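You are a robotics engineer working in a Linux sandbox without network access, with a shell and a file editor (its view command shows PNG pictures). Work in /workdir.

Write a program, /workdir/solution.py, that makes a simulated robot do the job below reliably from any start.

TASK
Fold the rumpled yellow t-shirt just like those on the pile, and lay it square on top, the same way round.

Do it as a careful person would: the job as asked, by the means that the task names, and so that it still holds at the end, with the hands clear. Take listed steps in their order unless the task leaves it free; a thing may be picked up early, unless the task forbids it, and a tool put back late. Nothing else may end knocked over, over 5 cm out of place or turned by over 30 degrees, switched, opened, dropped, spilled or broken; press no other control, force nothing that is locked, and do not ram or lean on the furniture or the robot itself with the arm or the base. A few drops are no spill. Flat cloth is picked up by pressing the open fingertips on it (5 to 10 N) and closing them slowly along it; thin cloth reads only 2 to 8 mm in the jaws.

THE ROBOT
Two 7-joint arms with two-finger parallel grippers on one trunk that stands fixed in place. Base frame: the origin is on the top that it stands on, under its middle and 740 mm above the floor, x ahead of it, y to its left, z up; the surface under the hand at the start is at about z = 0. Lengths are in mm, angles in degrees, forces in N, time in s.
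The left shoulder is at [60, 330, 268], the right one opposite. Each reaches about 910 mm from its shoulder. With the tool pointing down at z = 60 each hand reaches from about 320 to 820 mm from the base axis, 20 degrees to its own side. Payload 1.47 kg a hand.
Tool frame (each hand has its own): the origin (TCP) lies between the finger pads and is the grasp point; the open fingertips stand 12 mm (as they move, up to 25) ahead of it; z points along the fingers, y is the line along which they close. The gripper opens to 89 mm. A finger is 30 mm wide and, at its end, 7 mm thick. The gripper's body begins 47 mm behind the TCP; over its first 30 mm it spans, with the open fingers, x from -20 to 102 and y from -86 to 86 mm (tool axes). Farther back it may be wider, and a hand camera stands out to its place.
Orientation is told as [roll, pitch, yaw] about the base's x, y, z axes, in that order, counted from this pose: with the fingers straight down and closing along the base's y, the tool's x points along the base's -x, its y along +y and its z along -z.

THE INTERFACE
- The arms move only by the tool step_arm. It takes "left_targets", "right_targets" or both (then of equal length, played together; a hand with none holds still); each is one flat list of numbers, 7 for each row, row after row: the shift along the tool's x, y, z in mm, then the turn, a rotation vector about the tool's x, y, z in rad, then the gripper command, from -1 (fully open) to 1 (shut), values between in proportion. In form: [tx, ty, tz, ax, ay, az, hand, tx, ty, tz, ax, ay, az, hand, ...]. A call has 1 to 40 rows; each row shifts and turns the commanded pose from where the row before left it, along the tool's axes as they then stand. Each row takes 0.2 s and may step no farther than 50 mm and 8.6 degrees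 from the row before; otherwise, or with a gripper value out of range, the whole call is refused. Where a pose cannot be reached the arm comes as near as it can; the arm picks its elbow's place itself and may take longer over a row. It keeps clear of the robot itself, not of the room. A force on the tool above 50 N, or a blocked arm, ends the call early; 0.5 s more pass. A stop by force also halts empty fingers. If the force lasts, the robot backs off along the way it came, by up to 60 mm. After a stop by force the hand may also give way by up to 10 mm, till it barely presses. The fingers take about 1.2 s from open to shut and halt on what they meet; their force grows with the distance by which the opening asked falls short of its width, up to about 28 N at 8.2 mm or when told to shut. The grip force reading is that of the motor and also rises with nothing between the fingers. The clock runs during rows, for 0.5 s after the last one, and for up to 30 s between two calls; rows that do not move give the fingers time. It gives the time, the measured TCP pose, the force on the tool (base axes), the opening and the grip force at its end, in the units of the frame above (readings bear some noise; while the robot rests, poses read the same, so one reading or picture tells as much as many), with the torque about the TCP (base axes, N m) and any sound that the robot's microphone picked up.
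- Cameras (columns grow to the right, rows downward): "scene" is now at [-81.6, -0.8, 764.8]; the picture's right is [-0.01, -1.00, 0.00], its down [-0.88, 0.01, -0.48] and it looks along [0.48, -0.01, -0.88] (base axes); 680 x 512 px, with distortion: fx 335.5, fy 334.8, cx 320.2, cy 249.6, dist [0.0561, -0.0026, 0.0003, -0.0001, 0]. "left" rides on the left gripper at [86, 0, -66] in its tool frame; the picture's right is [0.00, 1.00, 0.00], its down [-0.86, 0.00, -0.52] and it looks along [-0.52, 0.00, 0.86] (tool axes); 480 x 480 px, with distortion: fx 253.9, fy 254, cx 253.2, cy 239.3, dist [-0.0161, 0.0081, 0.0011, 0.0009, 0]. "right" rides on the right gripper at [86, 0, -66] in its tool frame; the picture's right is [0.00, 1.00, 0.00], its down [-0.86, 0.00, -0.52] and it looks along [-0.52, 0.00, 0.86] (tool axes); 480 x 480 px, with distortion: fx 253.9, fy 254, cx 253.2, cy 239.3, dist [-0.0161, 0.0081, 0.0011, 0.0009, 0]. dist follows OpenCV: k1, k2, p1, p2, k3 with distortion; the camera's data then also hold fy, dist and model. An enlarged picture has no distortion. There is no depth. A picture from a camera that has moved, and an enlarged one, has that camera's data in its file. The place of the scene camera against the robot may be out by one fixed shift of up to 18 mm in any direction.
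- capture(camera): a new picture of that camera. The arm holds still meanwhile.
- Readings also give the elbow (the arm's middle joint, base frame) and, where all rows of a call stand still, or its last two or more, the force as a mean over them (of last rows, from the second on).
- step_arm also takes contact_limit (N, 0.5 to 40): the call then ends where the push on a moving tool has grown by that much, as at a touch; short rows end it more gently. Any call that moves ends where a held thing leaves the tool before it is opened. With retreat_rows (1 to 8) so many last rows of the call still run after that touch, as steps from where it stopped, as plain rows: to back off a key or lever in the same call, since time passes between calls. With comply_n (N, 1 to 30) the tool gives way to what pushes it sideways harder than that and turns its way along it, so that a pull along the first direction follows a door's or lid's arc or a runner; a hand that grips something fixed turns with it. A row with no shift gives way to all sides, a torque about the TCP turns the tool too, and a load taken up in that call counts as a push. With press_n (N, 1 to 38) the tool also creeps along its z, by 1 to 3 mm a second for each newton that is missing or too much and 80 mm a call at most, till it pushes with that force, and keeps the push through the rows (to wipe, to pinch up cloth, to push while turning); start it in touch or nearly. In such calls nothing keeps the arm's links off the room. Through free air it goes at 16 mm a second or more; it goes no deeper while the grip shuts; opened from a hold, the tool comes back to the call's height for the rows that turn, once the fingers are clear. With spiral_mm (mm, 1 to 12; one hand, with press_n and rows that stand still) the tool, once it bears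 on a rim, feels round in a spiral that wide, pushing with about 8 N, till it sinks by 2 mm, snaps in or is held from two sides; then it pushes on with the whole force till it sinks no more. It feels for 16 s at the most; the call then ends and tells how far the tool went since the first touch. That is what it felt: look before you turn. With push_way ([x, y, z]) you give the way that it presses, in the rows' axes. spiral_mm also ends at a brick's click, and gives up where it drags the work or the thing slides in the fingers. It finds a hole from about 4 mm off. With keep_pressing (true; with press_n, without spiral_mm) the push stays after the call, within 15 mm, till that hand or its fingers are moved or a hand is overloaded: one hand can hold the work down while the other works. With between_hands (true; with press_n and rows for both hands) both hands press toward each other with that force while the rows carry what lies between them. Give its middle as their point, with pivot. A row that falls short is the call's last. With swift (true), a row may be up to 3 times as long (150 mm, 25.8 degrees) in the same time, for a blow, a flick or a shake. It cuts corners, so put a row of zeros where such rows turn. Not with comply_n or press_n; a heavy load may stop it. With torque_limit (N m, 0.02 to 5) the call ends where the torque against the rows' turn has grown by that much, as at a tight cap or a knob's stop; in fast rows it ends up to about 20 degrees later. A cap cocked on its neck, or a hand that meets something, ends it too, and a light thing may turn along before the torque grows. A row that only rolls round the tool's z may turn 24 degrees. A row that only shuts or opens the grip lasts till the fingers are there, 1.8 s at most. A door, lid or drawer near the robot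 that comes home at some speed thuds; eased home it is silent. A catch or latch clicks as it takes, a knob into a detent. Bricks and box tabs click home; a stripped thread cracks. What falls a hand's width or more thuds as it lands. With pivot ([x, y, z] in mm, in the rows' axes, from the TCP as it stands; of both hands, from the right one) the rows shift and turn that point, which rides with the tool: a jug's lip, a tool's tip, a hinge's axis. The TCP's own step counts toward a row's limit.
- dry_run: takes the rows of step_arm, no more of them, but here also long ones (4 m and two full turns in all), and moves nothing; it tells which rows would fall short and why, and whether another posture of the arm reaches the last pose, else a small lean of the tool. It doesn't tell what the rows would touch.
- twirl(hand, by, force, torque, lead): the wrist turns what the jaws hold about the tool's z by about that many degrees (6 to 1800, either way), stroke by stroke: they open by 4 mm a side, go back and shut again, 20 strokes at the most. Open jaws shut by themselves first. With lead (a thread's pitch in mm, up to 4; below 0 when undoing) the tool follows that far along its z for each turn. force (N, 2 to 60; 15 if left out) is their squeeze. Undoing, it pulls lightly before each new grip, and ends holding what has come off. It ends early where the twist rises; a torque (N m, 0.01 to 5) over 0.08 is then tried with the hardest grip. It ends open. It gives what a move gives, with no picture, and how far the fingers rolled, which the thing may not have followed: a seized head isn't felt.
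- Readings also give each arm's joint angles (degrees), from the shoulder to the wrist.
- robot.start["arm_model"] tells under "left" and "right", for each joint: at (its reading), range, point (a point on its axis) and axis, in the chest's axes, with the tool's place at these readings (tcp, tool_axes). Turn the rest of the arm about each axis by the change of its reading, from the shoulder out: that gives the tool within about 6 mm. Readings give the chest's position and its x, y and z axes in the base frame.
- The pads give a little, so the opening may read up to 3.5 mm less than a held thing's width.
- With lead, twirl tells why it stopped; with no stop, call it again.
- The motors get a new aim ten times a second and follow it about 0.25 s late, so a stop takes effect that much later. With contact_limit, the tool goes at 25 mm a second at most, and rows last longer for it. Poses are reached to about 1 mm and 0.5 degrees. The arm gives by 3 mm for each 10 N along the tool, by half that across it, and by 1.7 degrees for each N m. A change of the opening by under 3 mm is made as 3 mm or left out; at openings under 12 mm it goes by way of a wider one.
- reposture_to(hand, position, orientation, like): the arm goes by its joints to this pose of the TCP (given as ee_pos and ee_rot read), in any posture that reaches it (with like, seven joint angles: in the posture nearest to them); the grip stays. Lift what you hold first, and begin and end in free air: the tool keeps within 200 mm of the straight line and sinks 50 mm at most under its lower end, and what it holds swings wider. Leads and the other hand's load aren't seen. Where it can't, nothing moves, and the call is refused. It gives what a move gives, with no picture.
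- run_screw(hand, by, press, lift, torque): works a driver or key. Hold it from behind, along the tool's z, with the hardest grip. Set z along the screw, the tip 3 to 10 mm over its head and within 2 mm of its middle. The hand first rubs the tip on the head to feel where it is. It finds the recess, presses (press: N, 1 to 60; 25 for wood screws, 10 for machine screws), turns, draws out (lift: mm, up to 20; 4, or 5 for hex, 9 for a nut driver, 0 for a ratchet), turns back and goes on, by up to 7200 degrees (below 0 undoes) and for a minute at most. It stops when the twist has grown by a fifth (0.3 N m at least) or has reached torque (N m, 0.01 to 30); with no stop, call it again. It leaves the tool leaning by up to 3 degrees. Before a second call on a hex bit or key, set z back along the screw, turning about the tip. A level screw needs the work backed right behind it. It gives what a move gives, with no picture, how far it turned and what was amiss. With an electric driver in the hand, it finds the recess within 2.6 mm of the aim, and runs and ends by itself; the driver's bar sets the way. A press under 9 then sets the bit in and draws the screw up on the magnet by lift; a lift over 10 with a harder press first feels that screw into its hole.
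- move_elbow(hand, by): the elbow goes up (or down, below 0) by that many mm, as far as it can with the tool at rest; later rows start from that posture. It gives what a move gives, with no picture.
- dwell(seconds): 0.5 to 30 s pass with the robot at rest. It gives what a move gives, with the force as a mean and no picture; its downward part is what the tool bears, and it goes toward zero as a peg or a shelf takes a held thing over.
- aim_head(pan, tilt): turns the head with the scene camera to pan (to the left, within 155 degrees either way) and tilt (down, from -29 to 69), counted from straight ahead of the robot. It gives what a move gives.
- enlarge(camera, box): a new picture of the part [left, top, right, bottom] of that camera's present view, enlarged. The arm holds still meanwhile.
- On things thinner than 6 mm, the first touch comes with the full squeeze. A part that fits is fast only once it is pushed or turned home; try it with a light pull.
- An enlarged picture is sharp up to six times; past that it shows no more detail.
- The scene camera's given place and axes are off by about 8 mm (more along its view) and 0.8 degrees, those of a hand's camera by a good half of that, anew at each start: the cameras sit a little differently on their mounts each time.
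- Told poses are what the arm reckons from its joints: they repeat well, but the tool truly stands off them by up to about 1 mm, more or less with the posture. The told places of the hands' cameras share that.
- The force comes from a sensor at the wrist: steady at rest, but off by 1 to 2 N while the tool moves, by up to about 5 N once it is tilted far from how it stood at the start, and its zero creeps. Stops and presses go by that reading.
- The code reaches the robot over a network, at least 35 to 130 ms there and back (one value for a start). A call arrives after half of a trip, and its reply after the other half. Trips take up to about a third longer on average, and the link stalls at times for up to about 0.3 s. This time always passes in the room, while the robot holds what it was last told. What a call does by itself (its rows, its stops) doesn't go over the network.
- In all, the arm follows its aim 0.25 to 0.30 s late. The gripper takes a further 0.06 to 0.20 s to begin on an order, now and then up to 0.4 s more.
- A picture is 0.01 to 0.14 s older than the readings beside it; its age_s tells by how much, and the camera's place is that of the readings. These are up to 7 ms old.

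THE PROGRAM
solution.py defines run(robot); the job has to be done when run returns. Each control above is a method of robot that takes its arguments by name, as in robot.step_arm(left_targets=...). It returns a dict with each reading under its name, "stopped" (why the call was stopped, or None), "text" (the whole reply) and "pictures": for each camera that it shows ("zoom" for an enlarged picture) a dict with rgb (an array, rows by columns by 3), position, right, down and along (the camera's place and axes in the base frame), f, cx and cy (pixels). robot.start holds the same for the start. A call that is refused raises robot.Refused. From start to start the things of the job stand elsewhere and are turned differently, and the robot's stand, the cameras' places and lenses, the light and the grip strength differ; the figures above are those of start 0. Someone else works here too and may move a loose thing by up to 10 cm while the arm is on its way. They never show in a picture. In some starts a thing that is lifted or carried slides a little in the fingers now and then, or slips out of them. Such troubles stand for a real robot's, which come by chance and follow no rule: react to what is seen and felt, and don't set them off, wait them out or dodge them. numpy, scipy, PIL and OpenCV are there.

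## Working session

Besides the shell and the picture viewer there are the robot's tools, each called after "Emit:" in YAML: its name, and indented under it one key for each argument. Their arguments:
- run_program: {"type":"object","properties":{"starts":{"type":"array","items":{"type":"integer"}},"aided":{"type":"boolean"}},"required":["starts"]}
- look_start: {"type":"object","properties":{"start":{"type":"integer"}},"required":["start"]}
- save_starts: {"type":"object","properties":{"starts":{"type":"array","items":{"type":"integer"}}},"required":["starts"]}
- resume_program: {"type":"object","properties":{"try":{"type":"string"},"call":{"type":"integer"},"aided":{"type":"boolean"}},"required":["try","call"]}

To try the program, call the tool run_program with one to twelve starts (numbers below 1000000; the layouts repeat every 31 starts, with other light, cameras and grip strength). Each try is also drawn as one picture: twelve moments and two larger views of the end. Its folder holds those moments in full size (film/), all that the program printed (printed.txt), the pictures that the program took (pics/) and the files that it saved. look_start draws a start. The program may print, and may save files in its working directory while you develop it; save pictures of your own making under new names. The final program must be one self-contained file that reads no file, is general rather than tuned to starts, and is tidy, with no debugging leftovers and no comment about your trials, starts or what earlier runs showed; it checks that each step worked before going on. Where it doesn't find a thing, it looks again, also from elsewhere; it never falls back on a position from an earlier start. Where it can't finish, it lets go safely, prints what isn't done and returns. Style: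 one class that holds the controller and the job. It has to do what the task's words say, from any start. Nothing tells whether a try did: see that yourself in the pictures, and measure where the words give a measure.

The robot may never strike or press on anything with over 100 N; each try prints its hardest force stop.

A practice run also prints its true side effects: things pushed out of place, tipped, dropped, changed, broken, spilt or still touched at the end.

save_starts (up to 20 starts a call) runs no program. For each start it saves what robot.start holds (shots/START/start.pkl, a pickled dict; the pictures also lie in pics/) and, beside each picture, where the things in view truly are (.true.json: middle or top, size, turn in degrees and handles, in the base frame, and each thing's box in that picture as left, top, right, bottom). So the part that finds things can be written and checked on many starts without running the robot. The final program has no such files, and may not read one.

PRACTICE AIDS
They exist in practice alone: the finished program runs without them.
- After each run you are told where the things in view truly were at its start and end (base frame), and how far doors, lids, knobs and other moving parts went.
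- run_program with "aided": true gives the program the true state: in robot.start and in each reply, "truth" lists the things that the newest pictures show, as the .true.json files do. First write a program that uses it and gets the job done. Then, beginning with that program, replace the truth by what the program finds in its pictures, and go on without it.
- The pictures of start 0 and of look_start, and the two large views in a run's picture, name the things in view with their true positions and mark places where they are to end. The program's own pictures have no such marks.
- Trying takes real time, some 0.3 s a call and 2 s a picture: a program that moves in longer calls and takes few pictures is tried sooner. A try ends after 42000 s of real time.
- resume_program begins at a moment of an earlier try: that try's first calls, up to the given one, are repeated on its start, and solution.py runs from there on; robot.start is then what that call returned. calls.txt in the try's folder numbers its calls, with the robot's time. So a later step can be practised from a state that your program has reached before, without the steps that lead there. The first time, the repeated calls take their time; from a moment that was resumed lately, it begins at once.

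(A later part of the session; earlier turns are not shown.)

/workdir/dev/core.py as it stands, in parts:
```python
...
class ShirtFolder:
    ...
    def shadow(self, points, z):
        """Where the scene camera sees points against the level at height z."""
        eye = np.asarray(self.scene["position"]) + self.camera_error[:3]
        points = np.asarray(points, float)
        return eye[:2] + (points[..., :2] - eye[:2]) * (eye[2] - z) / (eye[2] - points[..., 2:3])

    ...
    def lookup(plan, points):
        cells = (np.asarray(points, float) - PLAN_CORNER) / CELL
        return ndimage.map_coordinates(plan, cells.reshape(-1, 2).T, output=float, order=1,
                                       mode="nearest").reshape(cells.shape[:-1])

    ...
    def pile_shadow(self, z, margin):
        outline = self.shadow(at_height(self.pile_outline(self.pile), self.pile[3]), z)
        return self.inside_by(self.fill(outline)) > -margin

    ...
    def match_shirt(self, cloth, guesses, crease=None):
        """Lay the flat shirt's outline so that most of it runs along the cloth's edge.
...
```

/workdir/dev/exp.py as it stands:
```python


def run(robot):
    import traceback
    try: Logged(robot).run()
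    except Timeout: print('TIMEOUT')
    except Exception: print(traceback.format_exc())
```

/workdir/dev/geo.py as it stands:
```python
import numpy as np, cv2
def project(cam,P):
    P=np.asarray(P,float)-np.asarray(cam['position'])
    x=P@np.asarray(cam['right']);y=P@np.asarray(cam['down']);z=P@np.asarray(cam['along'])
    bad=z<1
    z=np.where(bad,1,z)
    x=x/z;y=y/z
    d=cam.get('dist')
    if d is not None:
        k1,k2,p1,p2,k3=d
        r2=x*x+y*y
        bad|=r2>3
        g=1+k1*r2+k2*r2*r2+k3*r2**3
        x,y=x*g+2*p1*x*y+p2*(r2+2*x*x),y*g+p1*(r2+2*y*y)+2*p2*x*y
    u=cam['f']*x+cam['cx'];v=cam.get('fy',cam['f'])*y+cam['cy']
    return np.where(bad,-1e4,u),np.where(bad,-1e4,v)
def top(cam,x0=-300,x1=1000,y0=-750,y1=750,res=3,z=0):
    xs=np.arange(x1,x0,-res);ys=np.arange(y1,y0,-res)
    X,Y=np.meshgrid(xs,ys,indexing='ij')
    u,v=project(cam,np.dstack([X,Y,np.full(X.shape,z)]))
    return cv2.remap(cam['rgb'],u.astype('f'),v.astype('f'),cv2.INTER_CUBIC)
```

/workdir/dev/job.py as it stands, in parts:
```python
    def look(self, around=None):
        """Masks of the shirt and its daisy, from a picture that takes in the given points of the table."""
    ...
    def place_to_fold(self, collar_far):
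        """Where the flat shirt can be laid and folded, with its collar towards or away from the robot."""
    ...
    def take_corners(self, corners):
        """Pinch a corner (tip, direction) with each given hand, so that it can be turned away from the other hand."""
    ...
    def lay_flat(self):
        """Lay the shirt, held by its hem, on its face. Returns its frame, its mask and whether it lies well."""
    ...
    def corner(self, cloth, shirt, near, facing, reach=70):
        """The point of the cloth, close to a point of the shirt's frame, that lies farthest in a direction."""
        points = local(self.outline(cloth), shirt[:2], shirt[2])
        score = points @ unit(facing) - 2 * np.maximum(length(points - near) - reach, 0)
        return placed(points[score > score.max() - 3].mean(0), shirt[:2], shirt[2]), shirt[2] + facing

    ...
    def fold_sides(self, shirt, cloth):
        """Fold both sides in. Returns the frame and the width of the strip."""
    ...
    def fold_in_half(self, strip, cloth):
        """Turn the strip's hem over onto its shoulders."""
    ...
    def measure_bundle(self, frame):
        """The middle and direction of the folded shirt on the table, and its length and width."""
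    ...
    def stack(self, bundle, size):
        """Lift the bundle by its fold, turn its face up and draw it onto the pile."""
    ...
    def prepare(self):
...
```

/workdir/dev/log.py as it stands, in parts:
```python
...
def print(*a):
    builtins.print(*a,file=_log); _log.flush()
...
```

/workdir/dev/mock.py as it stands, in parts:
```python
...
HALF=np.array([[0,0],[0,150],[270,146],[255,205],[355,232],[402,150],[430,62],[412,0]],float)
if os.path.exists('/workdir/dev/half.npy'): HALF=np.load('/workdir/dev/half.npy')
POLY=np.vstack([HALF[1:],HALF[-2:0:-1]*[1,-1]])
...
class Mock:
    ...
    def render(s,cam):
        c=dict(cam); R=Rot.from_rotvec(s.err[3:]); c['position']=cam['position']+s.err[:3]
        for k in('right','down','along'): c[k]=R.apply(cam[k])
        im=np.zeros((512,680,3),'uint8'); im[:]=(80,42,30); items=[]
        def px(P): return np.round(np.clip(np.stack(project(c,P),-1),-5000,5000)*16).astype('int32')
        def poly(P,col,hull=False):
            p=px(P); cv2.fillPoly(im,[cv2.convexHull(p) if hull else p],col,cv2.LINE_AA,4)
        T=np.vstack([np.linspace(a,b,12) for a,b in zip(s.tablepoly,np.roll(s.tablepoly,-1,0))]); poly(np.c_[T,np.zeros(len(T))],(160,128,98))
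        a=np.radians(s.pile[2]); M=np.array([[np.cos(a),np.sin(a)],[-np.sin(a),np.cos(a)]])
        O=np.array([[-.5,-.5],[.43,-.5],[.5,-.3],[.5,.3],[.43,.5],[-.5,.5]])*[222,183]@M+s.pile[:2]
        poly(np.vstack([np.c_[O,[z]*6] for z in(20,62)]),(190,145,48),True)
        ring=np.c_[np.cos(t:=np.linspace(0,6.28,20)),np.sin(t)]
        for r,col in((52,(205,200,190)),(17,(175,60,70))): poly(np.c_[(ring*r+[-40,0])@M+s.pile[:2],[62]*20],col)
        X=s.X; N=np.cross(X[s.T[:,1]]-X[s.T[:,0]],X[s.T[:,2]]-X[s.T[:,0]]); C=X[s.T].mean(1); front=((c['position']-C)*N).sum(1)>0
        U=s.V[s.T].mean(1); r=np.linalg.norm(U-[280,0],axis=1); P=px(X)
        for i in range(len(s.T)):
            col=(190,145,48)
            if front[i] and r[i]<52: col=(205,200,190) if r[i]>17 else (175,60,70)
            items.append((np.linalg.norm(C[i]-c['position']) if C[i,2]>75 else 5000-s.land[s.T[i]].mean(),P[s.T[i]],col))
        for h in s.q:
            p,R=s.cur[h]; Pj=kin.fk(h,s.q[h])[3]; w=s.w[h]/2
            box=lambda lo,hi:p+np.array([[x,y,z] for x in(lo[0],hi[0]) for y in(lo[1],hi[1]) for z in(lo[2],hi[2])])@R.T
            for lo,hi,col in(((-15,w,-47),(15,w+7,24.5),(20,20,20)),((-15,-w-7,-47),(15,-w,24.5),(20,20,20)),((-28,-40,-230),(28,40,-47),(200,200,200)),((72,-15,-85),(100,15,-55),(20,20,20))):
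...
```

View /tmp/a.png

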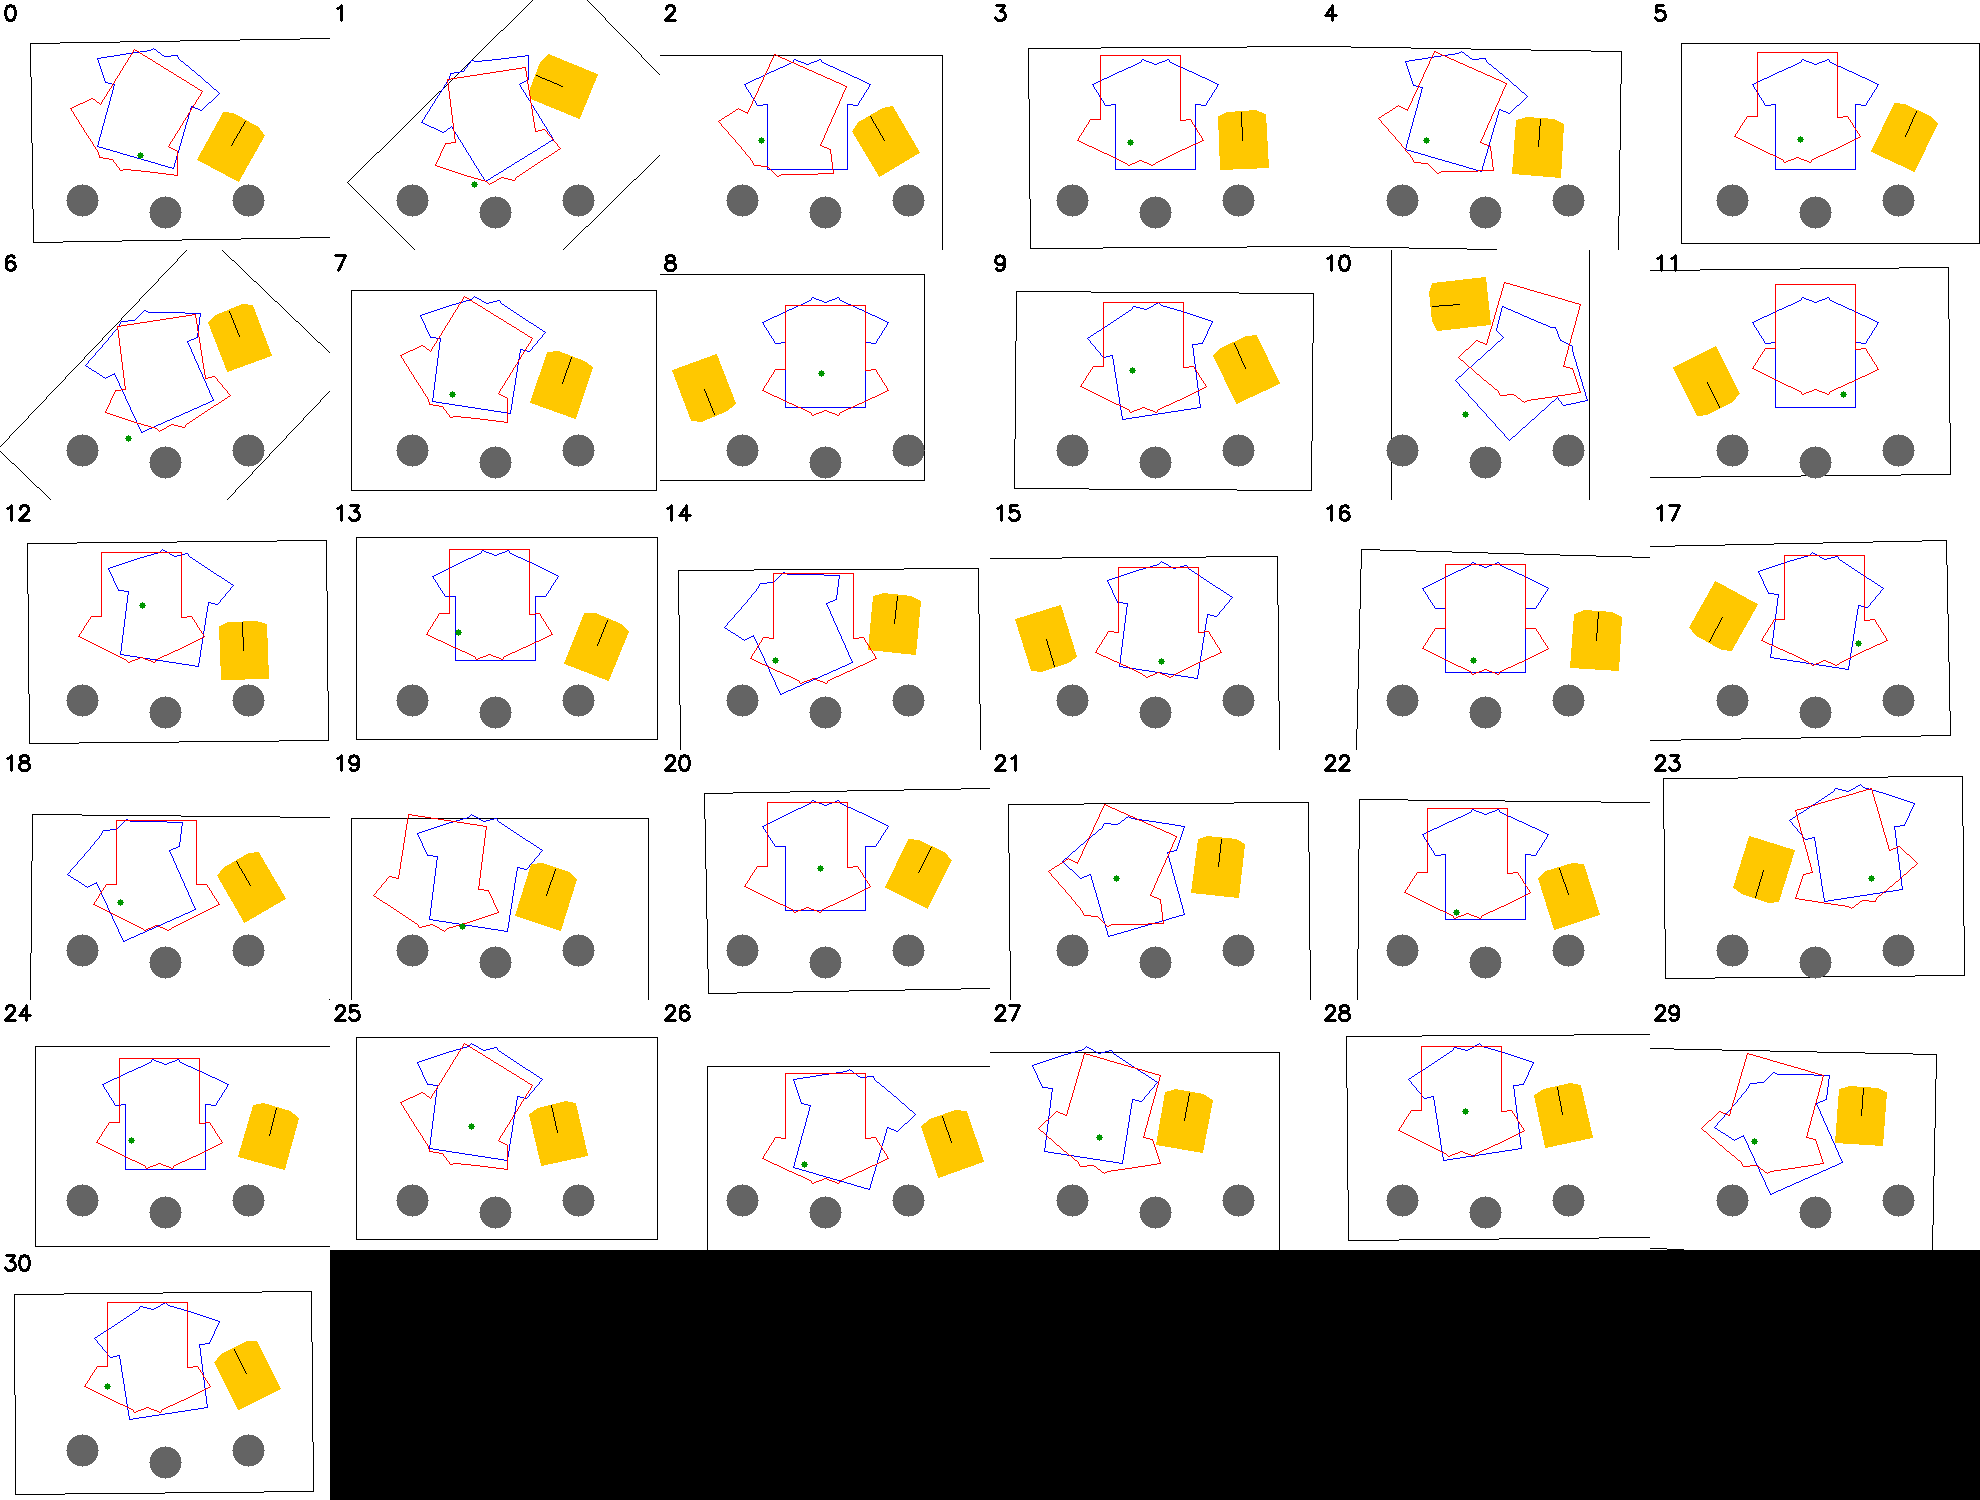

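```bash
cd /workdir/dev; python3 - <<'EOF'
import numpy as np
np.save('half.npy',np.array([[0,0],[0,159],[258,160],[255,200],[338,253],[392,138],[427,62],[440,50],[421,0]],float))
s=open('mock.py').read()
s=s.replace('U-[280,0]','U-[290,0]').replace("*[222,183]@M","*[216,175]@M").replace('for z in(20,62)','for z in(8,55)').replace("(ring*r+[-40,0])@M+s.pile[:2],[62]*20","(ring*r+[-46,0])@M+s.pile[:2],[55]*20")
open('mock.py','w').write(s)
EOF
time python3 mock.py 0; cut -c1-220 /tmp/mock/start0/log.txt | grep -v '^     [lr] ' | head -120
```

```text
== start 0 clock 72 issues 0 real 11
t=7.6 {'swift': True} rows=5 
zoom ([[214.0, -11.0, 2.0], [216.0, -91.0, 2.0], [203.0, 15.0, 2.0], [341.0, -55.0, 2.0]], [251.0, 64.0, 2.0], 0)
fingertip left 0.98220086 -7 1
fingertip right 0.98517406 -7 -2
t=8.6 {'swift': True} rows=2 
zoom ([[214.0, -11.0, 2.0], [216.0, -91.0, 2.0], [203.0, 15.0, 2.0], [341.0, -55.0, 2.0]], [251.0, 64.0, 2.0], 0)
fingertip left 0.9847105 -6 0
fingertip right 0.9893965 -6 -2
t=9.6 {'swift': True} rows=2 
zoom ([[214.0, -11.0, 2.0], [216.0, -91.0, 2.0], [203.0, 15.0, 2.0], [341.0, -55.0, 2.0]], [251.0, 64.0, 2.0], 0)
fingertip left 0.9801678 -7 0
fingertip right 0.98314905 -7 -2
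calibration [-0.2 -0.  -0.3  0.   0.   0.1 -0.1 -0.  -0.2  0.   0.7 -0.2 -0.  -0.
  0.6 -0.  -0.3  0.2] [-3.280e-01 -1.100e-02  7.157e+00 -0.000e+00 -3.000e-03  3.000e-03]
t=11.4 {'swift': True} rows=6 
edge 1.0 513 448.5
edge 91.0 245 532.5
edge 181.0 416 304.5
edge 271.0 75 667.5
pile [ 279.6 -266.   330.7] 0.99 daisy [ 239. -243.]
zoom ([[214.0, -11.0, 2.0], [216.0, -91.0, 2.0], [203.0, 15.0, 2.0], [341.0, -55.0, 2.0]], [251.0, 64.0, 2.0], 0)
pile [ 279.2 -265.8  330.9] 1.0 daisy [ 239. -243.]
dump P01
place [268. 204.   0.] 464 [ 95.  60.  40. 132.  40. 134.  91.]
place [232. 120. -16.] 957 [ 44.  35. 226.  48.  58.  28.  43. 107.  28. 146.]
place [592. -12. 148.] 3783 [ 30.  25.  48.  26.  62.  26.  42.   8.  23. 140.]
zoom ([[214.0, -11.0, 2.0], [216.0, -91.0, 2.0], [203.0, 15.0, 2.0], [341.0, -55.0, 2.0]], [251.0, 64.0, 2.0], 0)
dump L02
take {'right': [333.0, 59.0, 30.0, 42.0, 0.0, 0.0, 50.0]} 134
t=13.8 {'swift': True} rows=9 
t=15.6 {'press_n': 7} rows=6 
place [ 352.  132. -105.] 308 [42. 53. 41. 89.]
t=19.8 {'swift': True} rows=18 
t=23.2  rows=14 
zoom ([[267.0, -146.0, 104.0], [259.0, -182.0, 64.0], [273.0, -220.0, 72.0], [284.0, -40.0, 2.0]], [294.0, -168.0, 156.0], 0)
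dump L03
Starting over: the shirt is not in sight.
t=24.0  rows=1 
t=25.0 {'swift': True} rows=2 
t=29.4  rows=19 
t=30.2  rows=1 
t=32.4 {'swift': True} rows=8 
place [232. 120. -16.] 957 [ 44.  35. 226.  48.  58.  28.  43. 107.  28. 146.]
place [592. -12. 148.] 3783 [ 30.  25.  48.  26.  62.  26.  42.   8.  23. 140.]
zoom ([[388.0, 242.0, 2.0], [461.0, 204.0, 2.0], [426.0, 182.0, 2.0], [482.0, 162.0, 2.0]], [382.0, 189.0, 2.0], 0)
dump L04
take {'right': [330.0, 194.0, 30.0, 36.0, -0.0, -0.0, 50.0]} 117
t=35.0 {'swift': True} rows=10 
t=36.8 {'press_n': 7} rows=6 
place [ 352.  132. -105.] 308 [42. 53. 41. 89.]
t=39.4 {'swift': True} rows=10 
t=42.8  rows=14 
zoom ([[276.0, -182.0, 147.0], [257.0, -168.0, 103.0], [272.0, -143.0, 96.0], [253.0, -157.0, 50.0]], [302.0, -176.0, 202.0], 0)
dump L05
Starting over: the shirt is not in sight.
t=43.6  rows=1 
t=44.6 {'swift': True} rows=2 
t=49.0  rows=19 
t=49.8  rows=1 
t=52.0 {'swift': True} rows=8 
place [232. 120. -16.] 957 [ 44.  35. 226.  48.  58.  28.  43. 107.  28. 146.]
place [592. -12. 148.] 3783 [ 30.  25.  48.  26.  62.  26.  42.   8.  23. 140.]
zoom ([[375.0, 208.0, 2.0], [391.0, 231.0, 2.0], [392.0, 250.0, 2.0], [537.0, 185.0, 2.0]], [376.0, 195.0, 2.0], 0)
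dump L06
take {'right': [536.0, 219.0, 30.0, 33.0, 0.0, 0.0, 50.0]} 133
t=54.8 {'swift': True} rows=11 
t=56.6 {'press_n': 7} rows=6 
place [ 352.  132. -105.] 308 [42. 53. 41. 89.]
t=60.4 {'swift': True} rows=16 
t=63.8  rows=14 
zoom ([[370.0, 114.0, 2.0], [282.0, -77.0, 2.0], [361.0, 114.0, 2.0], [256.0, -171.0, 208.0]], [282.0, -110.0, 25.0], 0)
dump L07
take {'left': [352.0, 93.0, 30.0, -61.0, -0.0, 0.0, 50.0]} 25
t=66.0 {'swift': True} rows=8 
t=67.8 {'press_n': 7} rows=6 
t=70.6 {'swift': True} rows=11 
t=72.4 {'contact_limit': 3} rows=21 STOP taut
zoom ([[482.0, 406.0, 496.0], [457.0, 192.0, 250.0], [477.0, 416.0, 496.0], [460.0, 18.0, 478.0]], [453.0, 206.0, 404.0], 0)
Traceback (most recent call last):
  File "/workdir/solution.py", line 1144, in run
    try: Logged(robot).run()
         ~~~~~~~~~~~~~~~~~^^
  File "/workdir/solution.py", line 1108, in run
    self.work()
    ~~~~~~~~~^^
  File "/workdir/solution.py", line 1096, in work
    strip, cloth = self.fold_sides(*self.spread())
                                    ~~~~~~~~~~~^^
  File "/workdir/solution.py", line 922, in spread
    self.take_hem()
    ~~~~~~~~~~~~~^^
  File "/workdir/solution.py", line 883, in take_hem
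    free, lower = self.drape(self.hold_up()[0])
                             ~~~~~~~~~~~~^^
  File "/workdir/solution.py", line 842, in hold_up
    drop, daisy = self.see_hanging(self.pose["left"][:3], self.pose["right"][:3])
                  ~~~~~~~~~~~~~~~~^^^^^^^^^^^^^^^^^^^^^^^^^^^^^^^^^^^^^^^^^^^^^^^
  File "/workdir/solution.py", line 571, in see_hanging
    yellow &= ~self.lookup(self.pile_shadow(0.0, 12), self.shadow(points, 0.0))
              ^^^^^^^^^^^^^^^^^^^^^^^^^^^^^^^^^^^^^^^^^^^^^^^^^^^^^^^^^^^^^^^^^
TypeError: ufunc 'invert' not supported for the input types, and the inputs could not be safely coerced to any supported types according to the casting rule ''safe''

real	0m12.037s
user	0m11.993s
sys	0m0.242s
```

```bash
cd /workdir/dev; python3 - <<'EOF'
s=open('core.py').read()
s=s.replace("yellow &= ~self.lookup(self.pile_shadow(0.0, 12), self.shadow(points, 0.0))","yellow &= self.lookup(self.pile_shadow(0.0, 12), self.shadow(points, 0.0)) < 0.5")
open('core.py','w').write(s)
EOF
cat core.py job.py log.py exp.py > ../solution.py
cat > mock2.py <<'EOF'
"""later stages only: the flat shirt is put where the planner wants it"""
import sys,os,shutil,time,numpy as np,traceback
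import mock,kin
for a in sys.argv[1:]:
    st=int(a.rstrip('n')); far=not a.endswith('n')
    out=f'/tmp/mock/start{a}'; shutil.rmtree(out,ignore_errors=True); os.makedirs(out); os.chdir(out)
    G={}; exec(open('/workdir/solution.py').read(),G)
    m=mock.Mock(st,out); s=G['Logged'](m); gaps=[]
    try:
        s.prepare(); F=s.place_to_fold(far)[0]
        def put():
            m.X=np.c_[G['placed'](m.V*[1,-1],F[:2],F[2]),np.full(len(m.V),2.)]; m.vel=m.X*0
        put()
        cloth,d=s.look(); sh,_=s.match_shirt(cloth,[F])
        corners=sorted((s.corner(cloth,sh,[0,159*k],135*k) for k in(1,-1)),key=lambda c:-c[0][1])
        s.take_corners(dict(zip(G['HANDS'],corners)))
        s.see_hanging=lambda a,b:(450,3000*far)
        s.lay_flat(); put(); cloth,d=s.look(); sh,_=s.match_shirt(cloth,[F])
        strip,cloth=s.fold_sides(sh,cloth)
        V=m.V.copy(); V[:,1]=np.where(abs(V[:,1])>90,np.sign(V[:,1])*180-V[:,1],V[:,1])
        m.X=np.c_[G['placed'](V*[1,-1],F[:2],F[2]),np.full(len(m.V),2.)]; cloth,d=s.look()
        s.fold_in_half(F,cloth)
        V[:,0]=218+abs(V[:,0]-218); m.X=np.c_[G['placed'](V*[1,-1],F[:2],F[2]),np.full(len(m.V),2.)]
        s.stack(*s.measure_bundle(F))
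    except Exception as e: print(traceback.format_exc().splitlines()[-1] if isinstance(e,G['Lost']) else traceback.format_exc())
    print('==',a,'clock',round(m.clock),'issues',len(m.issues),[l.split()[:4 if l[1]!='a' else 2] for l in open('log.txt') if l.split() and l.split()[0] in('side','half','stack')])
EOF
python3 mock2.py 0 13 13n 2>&1 | cut -c1-250;  cut -c1-200 /tmp/mock/start13/log.txt | tail -100
```

```text
MOCK! 57.0 short left [612.  80.  69.] 23 2 [ 18.  80.  10.  16.   2. 116.   8.]
Lost: a hand did not get to its place
== 0 clock 58 issues 1 [['side', '1', '90', '[array(['], ['side', '-1', '89', '[array(['], ['half', '84']]
MOCK! 55.0 short left [616.  67.  70.] 14 1 [ 15.  73.  11.  30.   9. 106.  21.]
MOCK! 55.0 short right [616. -67.  70.] 14 1 [ 15.  73.  11.  30.   9. 106.  21.]
Lost: a hand did not get to its place
== 13 clock 56 issues 2 [['side', '1', '42', '[array(['], ['side', '-1', '42', '[array(['], ['half', '71']]
== 13n clock 77 issues 0 [['side', '1', '123', '[array(['], ['side', '-1', '148', '[array(['], ['half', '109'], ['stack', 'right', '521', '[[']]
fingertip left 0.9823874 0 -20
fingertip right 0.981919 -11 18
calibration [ 0.1 -0.  -0.4  0.2 -0.2 -0.3  0.9 -0.4 -0.5  0.2  0.3  0.2  0.4 -1.6
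  0.4 -0.5  0.1 -0.2] [ 4.4990e+00 -1.5577e+01  4.6460e+00 -5.0000e-03  1.0000e-03 -2.0000e-03]
t=11.4 {'swift': True} rows=6 
     l [370, 340, 330, 0, 0, 0, 50] at [370.0, 340.0, 330.0] miss 0.0 F [0.0, 0.0, 0.0] w 50.0 0 q [-4, -33, 1, 130, 1, 83, -3]
     r [370, -340, 330, 0, 0, 0, 50] at [370.0, -340.0, 330.0] miss 0.0 F [0.0, 0.0, 0.0] w 50.0 0 q [-4, -33, 1, 130, 1, 83, -3]
edge 0.0 454 469.5
edge 90.0 264 556.5
edge 180.0 241 346.5
edge 270.0 22 646.5
pile [ 278.8 -408.5  338.8] 0.89 daisy [ 236. -392.]
zoom ([[276.0, 51.0, 2.0], [256.0, -26.0, 2.0], [273.0, 79.0, 2.0], [386.0, -26.0, 2.0]], [333.0, 113.0, 2.0], 0)
pile [ 279.5 -410.   337.8] 0.9 daisy [ 236. -392.]
dump P01
place [376.  12.   0.] 1 [ 48. 160.  47.  48.  48.  70.  68.]
place [232.   0.   0.] 0 [ 54.  52. 337.  76.  73.  53.  76.  73.  53. 167.]
zoom ([[276.0, 51.0, 2.0], [256.0, -26.0, 2.0], [273.0, 79.0, 2.0], [386.0, -26.0, 2.0]], [333.0, 113.0, 2.0], 0)
dump L02
take {'left': [247.0, 143.0, 30.0, -45.0, -0.0, 0.0, 50.0], 'right': [246.0, -142.0, 30.0, 45.0, -0.0, -0.0, 50.0]} 24
t=13.6 {'swift': True} rows=8 
     l [247, 143, 30, -45, 0, 0, 50] at [247.3, 142.7, 30.5] miss 0.1 F [0.0, 0.0, 0.0] w 50.0 0 q [28, -13, 21, 170, 12, 23, -8]
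     r [246, -142, 30, 45, 0, 0, 50] at [246.1, -141.9, 30.5] miss 0.1 F [0.0, 0.0, 0.0] w 50.0 0 q [28, -13, 21, 170, 12, 23, -8]
t=15.4 {'press_n': 7} rows=6 
     l [247, 143, 30, -45, 0, 0, 0] at [247.3, 142.7, 26.0] miss 4.5 F [0.0, 0.0, 7.0] w 4 0 q [33, -11, 14, 170, 8, 21, -5]
     r [246, -142, 30, 45, 0, 0, 0] at [246.1, -141.9, 26.0] miss 4.5 F [0.0, 0.0, 7.0] w 4 0 q [34, -11, 14, 170, 8, 21, -5]
t=18.2 {'swift': True} rows=11 
     l [576, 147, 520, -90, 0, 0, 0] at [576.0, 146.8, 520.0] miss 0.0 F [0.0, 0.0, 0.0] w 4 0 q [27, 15, -11, 52, 3, 98, -72]
     r [576, -123, 520, 90, 0, 0, 0] at [576.0, -122.8, 520.0] miss 0.0 F [0.0, 0.0, 0.0] w 4 0 q [28, 16, -9, 52, 3, 97, -70]
t=19.2 {'contact_limit': 3} rows=30 STOP taut
     l [576, 292, 520, -90, 0, 0, 0] at [576.0, 156.4, 520.0] miss 135.6 F [0.0, 0.0, 0.0] w 4 0 q [25, 15, -9, 52, 3, 99, -73]
     r [576, -268, 520, 90, 0, 0, 0] at [576.0, -132.4, 520.0] miss 135.6 F [0.0, 0.0, 0.0] w 4 0 q [27, 15, -8, 52, 3, 97, -70]
hanging 289 450 3000
place [232.   0.   0.] 0 [ 54.  52. 337.  76.  73.  53.  76.  73.  53. 167.]
t=24.8 {'swift': True} rows=25 
     l [246, 140, 36, -50, 0, 0, 0] at [246.0, 140.4, 35.5] miss 0.0 F [0.0, 0.0, 0.0] w 4 0 q [38, -14, 10, 170, 6, 24, -8]
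     r [246, -140, 36, 50, 0, 0, 0] at [246.0, -140.4, 35.5] miss 0.0 F [0.0, 0.0, 0.0] w 4 0 q [38, -14, 10, 170, 6, 24, -8]
t=25.6  rows=1 
     l [246, 140, 36, -50, 0, 0, 45] at [246.0, 140.4, 35.5] miss 0.0 F [0.0, 0.0, 0.0] w 45.0 0 q [38, -14, 9, 170, 5, 24, -8]
     r [246, -140, 36, 50, 0, 0, 45] at [246.0, -140.4, 35.5] miss 0.0 F [0.0, 0.0, 0.0] w 45.0 0 q [38, -14, 9, 170, 5, 24, -8]
t=27.2 {'swift': True} rows=5 
     l [370, 340, 330, 0, 0, 0, 50] at [370.0, 340.0, 330.0] miss 0.0 F [0.0, 0.0, 0.0] w 50.0 0 q [11, -34, -10, 130, -5, 83, 4]
     r [370, -340, 330, 0, 0, 0, 50] at [370.0, -340.0, 330.0] miss 0.0 F [0.0, 0.0, 0.0] w 50.0 0 q [11, -34, -10, 130, -5, 83, 4]
zoom ([[240.0, -157.0, 2.0], [239.0, 156.0, 2.0], [576.0, -147.0, 2.0], [555.0, 193.0, 2.0]], [664.0, 0.0, 2.0], 0)
dump L03
flat [242.  -2.   0.] 1087 1.0 0.0
zoom ([[240.0, -157.0, 2.0], [239.0, 156.0, 2.0], [576.0, -147.0, 2.0], [555.0, 193.0, 2.0]], [664.0, 0.0, 2.0], 0)
dump L04
side 1 42 [array([  0., 159.]), array([338., 252.])]
t=29.8 {'swift': True} rows=10 
     r [247, 143, 30, -45, 0, 0, 50] at [247.4, 142.6, 30.5] miss 0.1 F [0.0, 0.0, 0.0] w 50.0 0 q [42, 28, 27, 119, -20, 37, 127]
     l [566, 230, 30, 75, 0, 0, 50] at [565.9, 230.2, 30.5] miss 0.1 F [0.0, 0.0, 0.0] w 50.0 0 q [10, 26, 2, 118, -1, 36, 87]
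t=31.6 {'press_n': 7} rows=6 
     r [247, 143, 30, -45, 0, 0, 0] at [247.4, 142.6, 26.0] miss 4.5 F [0.0, 0.0, 7.0] w 4 0 q [49, 27, 19, 119, -15, 36, 124]
     l [566, 230, 30, 75, 0, 0, 0] at [565.9, 230.2, 26.0] miss 4.5 F [0.0, 0.0, 7.0] w 4 0 q [10, 27, 1, 118, -1, 35, 87]
t=34.8  rows=13 
     r [247, 41, 43, -45, 0, 20, 0] at [247.3, 41.0, 43.0] miss 0.1 F [0.0, 0.0, 0.0] w 4 0 q [36, 7, 31, 151, 47, 6, 65]
     l [566, -47, 43, 75, 0, 20, 0] at [565.8, -46.5, 43.0] miss 0.1 F [0.0, 0.0, 0.0] w 4 0 q [41, 56, 1, 62, -16, 76, 123]
t=35.6  rows=1 
     r [247, 41, 43, -45, 0, 20, 40] at [247.3, 41.0, 43.0] miss 0.1 F [0.0, 0.0, 0.0] w 40.0 0 q [38, 7, 29, 151, 48, 6, 64]
     l [566, -47, 43, 75, 0, 20, 40] at [565.8, -46.5, 43.0] miss 0.1 F [0.0, 0.0, 0.0] w 40.0 0 q [41, 56, 1, 62, -16, 76, 123]
t=37.6 {'swift': True} rows=7 
     r [370, -340, 330, 0, 0, 0, 50] at [370.0, -340.0, 330.0] miss 0.0 F [0.0, 0.0, 0.0] w 50.0 0 q [26, -36, -20, 130, -12, 84, 11]
     l [370, 340, 330, 0, 0, 0, 50] at [370.0, 340.0, 330.0] miss 0.0 F [0.0, 0.0, 0.0] w 50.0 0 q [20, -35, -16, 130, -9, 84, 8]
zoom ([[232.0, -159.0, 2.0], [262.0, 74.0, 2.0], [570.0, -253.0, 2.0], [557.0, -26.0, 2.0]], [653.0, 0.0, 2.0], 0)
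dump L05
edges [-158. -158. -158. -158. -158. -160. -158. -160. -211. -229. -249. -209.
 -147.] [90. 88. 88. 90. 86. 86. 88. 85. 86. 88. 84. 84. 90.]
side -1 42 [array([  -2., -155.]), array([ 339., -252.])]
t=40.2 {'swift': True} rows=10 
     l [245, -143, 30, 45, 0, 0, 50] at [245.3, -142.6, 30.5] miss 0.1 F [0.0, 0.0, 0.0] w 50.0 0 q [47, 27, 22, 120, -16, 37, 125]
     r [566, -234, 30, -75, 0, 0, 50] at [566.4, -234.3, 30.5] miss 0.0 F [0.0, 0.0, 0.0] w 50.0 0 q [17, 26, -6, 118, 4, 36, 83]
t=42.0 {'press_n': 7} rows=6 
     l [245, -143, 30, 45, 0, 0, 0] at [245.3, -142.6, 26.0] miss 4.5 F [0.0, 0.0, 7.0] w 4 0 q [53, 26, 16, 120, -12, 35, 122]
     r [566, -234, 30, -75, 0, 0, 0] at [566.4, -234.3, 26.0] miss 4.5 F [0.0, 0.0, 7.0] w 4 0 q [15, 27, -4, 118, 3, 35, 83]
t=45.2  rows=13 
     l [245, -49, 43, 45, 0, -20, 0] at [245.4, -49.0, 43.0] miss 0.1 F [0.0, 0.0, 0.0] w 4 0 q [37, 8, 30, 150, 44, 6, 68]
     r [566, 43, 43, -75, 0, -20, 0] at [566.4, 42.7, 43.0] miss 0.1 F [0.0, 0.0, 0.0] w 4 0 q [42, 55, -1, 63, -14, 75, 122]
t=46.0  rows=1 
     l [245, -49, 43, 45, 0, -20, 40] at [245.4, -49.0, 43.0] miss 0.1 F [0.0, 0.0, 0.0] w 40.0 0 q [39, 8, 28, 150, 45, 6, 67]
     r [566, 43, 43, -75, 0, -20, 40] at [566.4, 42.7, 43.0] miss 0.1 F [0.0, 0.0, 0.0] w 40.0 0 q [42, 55, -1, 63, -14, 75, 122]
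t=48.0 {'swift': True} rows=7 
     l [370, 340, 330, 0, 0, 0, 50] at [370.0, 340.0, 330.0] miss 0.0 F [0.0, 0.0, 0.0] w 50.0 0 q [28, -36, -21, 130, -12, 85, 12]
     r [370, -340, 330, 0, 0, 0, 50] at [370.0, -340.0, 330.0] miss 0.0 F [0.0, 0.0, 0.0] w 50.0 0 q [22, -35, -17, 130, -10, 84, 9]
zoom ([[261.0, -81.0, 2.0], [262.0, 74.0, 2.0], [550.0, 25.0, 2.0], [556.0, -26.0, 2.0]], [653.0, 0.0, 2.0], 0)
dump L06
edges [-88. -90. -90. -90. -88. -86. -88. -84. -85. -86. -82. -84. -88.] [90. 88. 88. 90. 86. 86. 88. 85. 86. 88. 84. 84. 90.]
strip [ 2.32e+02 -2.60e+00  2.00e-01] length 440.3257646106119 width [178. 178. 178. 180. 174. 172. 176. 169. 171. 174. 166. 168. 178.]
zoom ([[261.0, -81.0, 2.0], [262.0, 74.0, 2.0], [550.0, 25.0, 2.0], [556.0, -26.0, 2.0]], [653.0, 0.0, 2.0], 0)
dump L07
half 71 196.612000000001
t=50.2 {'swift': True} rows=8 
     l [252, 70, 34, 0, 0, -8, 50] at [252.0, 70.4, 34.3] miss 0.0 F [0.0, 0.0, 0.0] w 50.0 0 q [49, -5, 5, 164, 19, 15, 36]
     r [252, -70, 34, 0, 0, 8, 50] at [252.0, -70.4, 34.3] miss 0.0 F [0.0, 0.0, 0.0] w 50.0 0 q [44, -5, 10, 164, 21, 16, 35]
t=52.0 {'press_n': 7} rows=6 
     l [252, 70, 34, 0, 0, -8, 0] at [252.0, 70.4, 26.0] miss 8.3 F [0.0, 0.0, 7.0] w 4 0 q [52, -3, 3, 164, 21, 13, 34]
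     r [252, -70, 34, 0, 0, 8, 0] at [252.0, -70.4, 26.0] miss 8.3 F [0.0, 0.0, 7.0] w 4 0 q [49, -3, 6, 164, 22, 13, 34]
t=56.0  rows=17 
     l [639, 67, 52, 0, -35, -8, 0] at [608.9, 78.8, 50.1] miss 32.6 F [0.0, 0.0, 0.0] w 4 0 q [14, 80, 16, 20, 3, 109, 22]
     r [639, -67, 52, 0, -35, 8, 0] at [608.8, -78.8, 50.1] miss 32.7 F [0.0, 0.0, 0.0] w 4 0 q [14, 80, 16, 20, 4, 109, 22]
```

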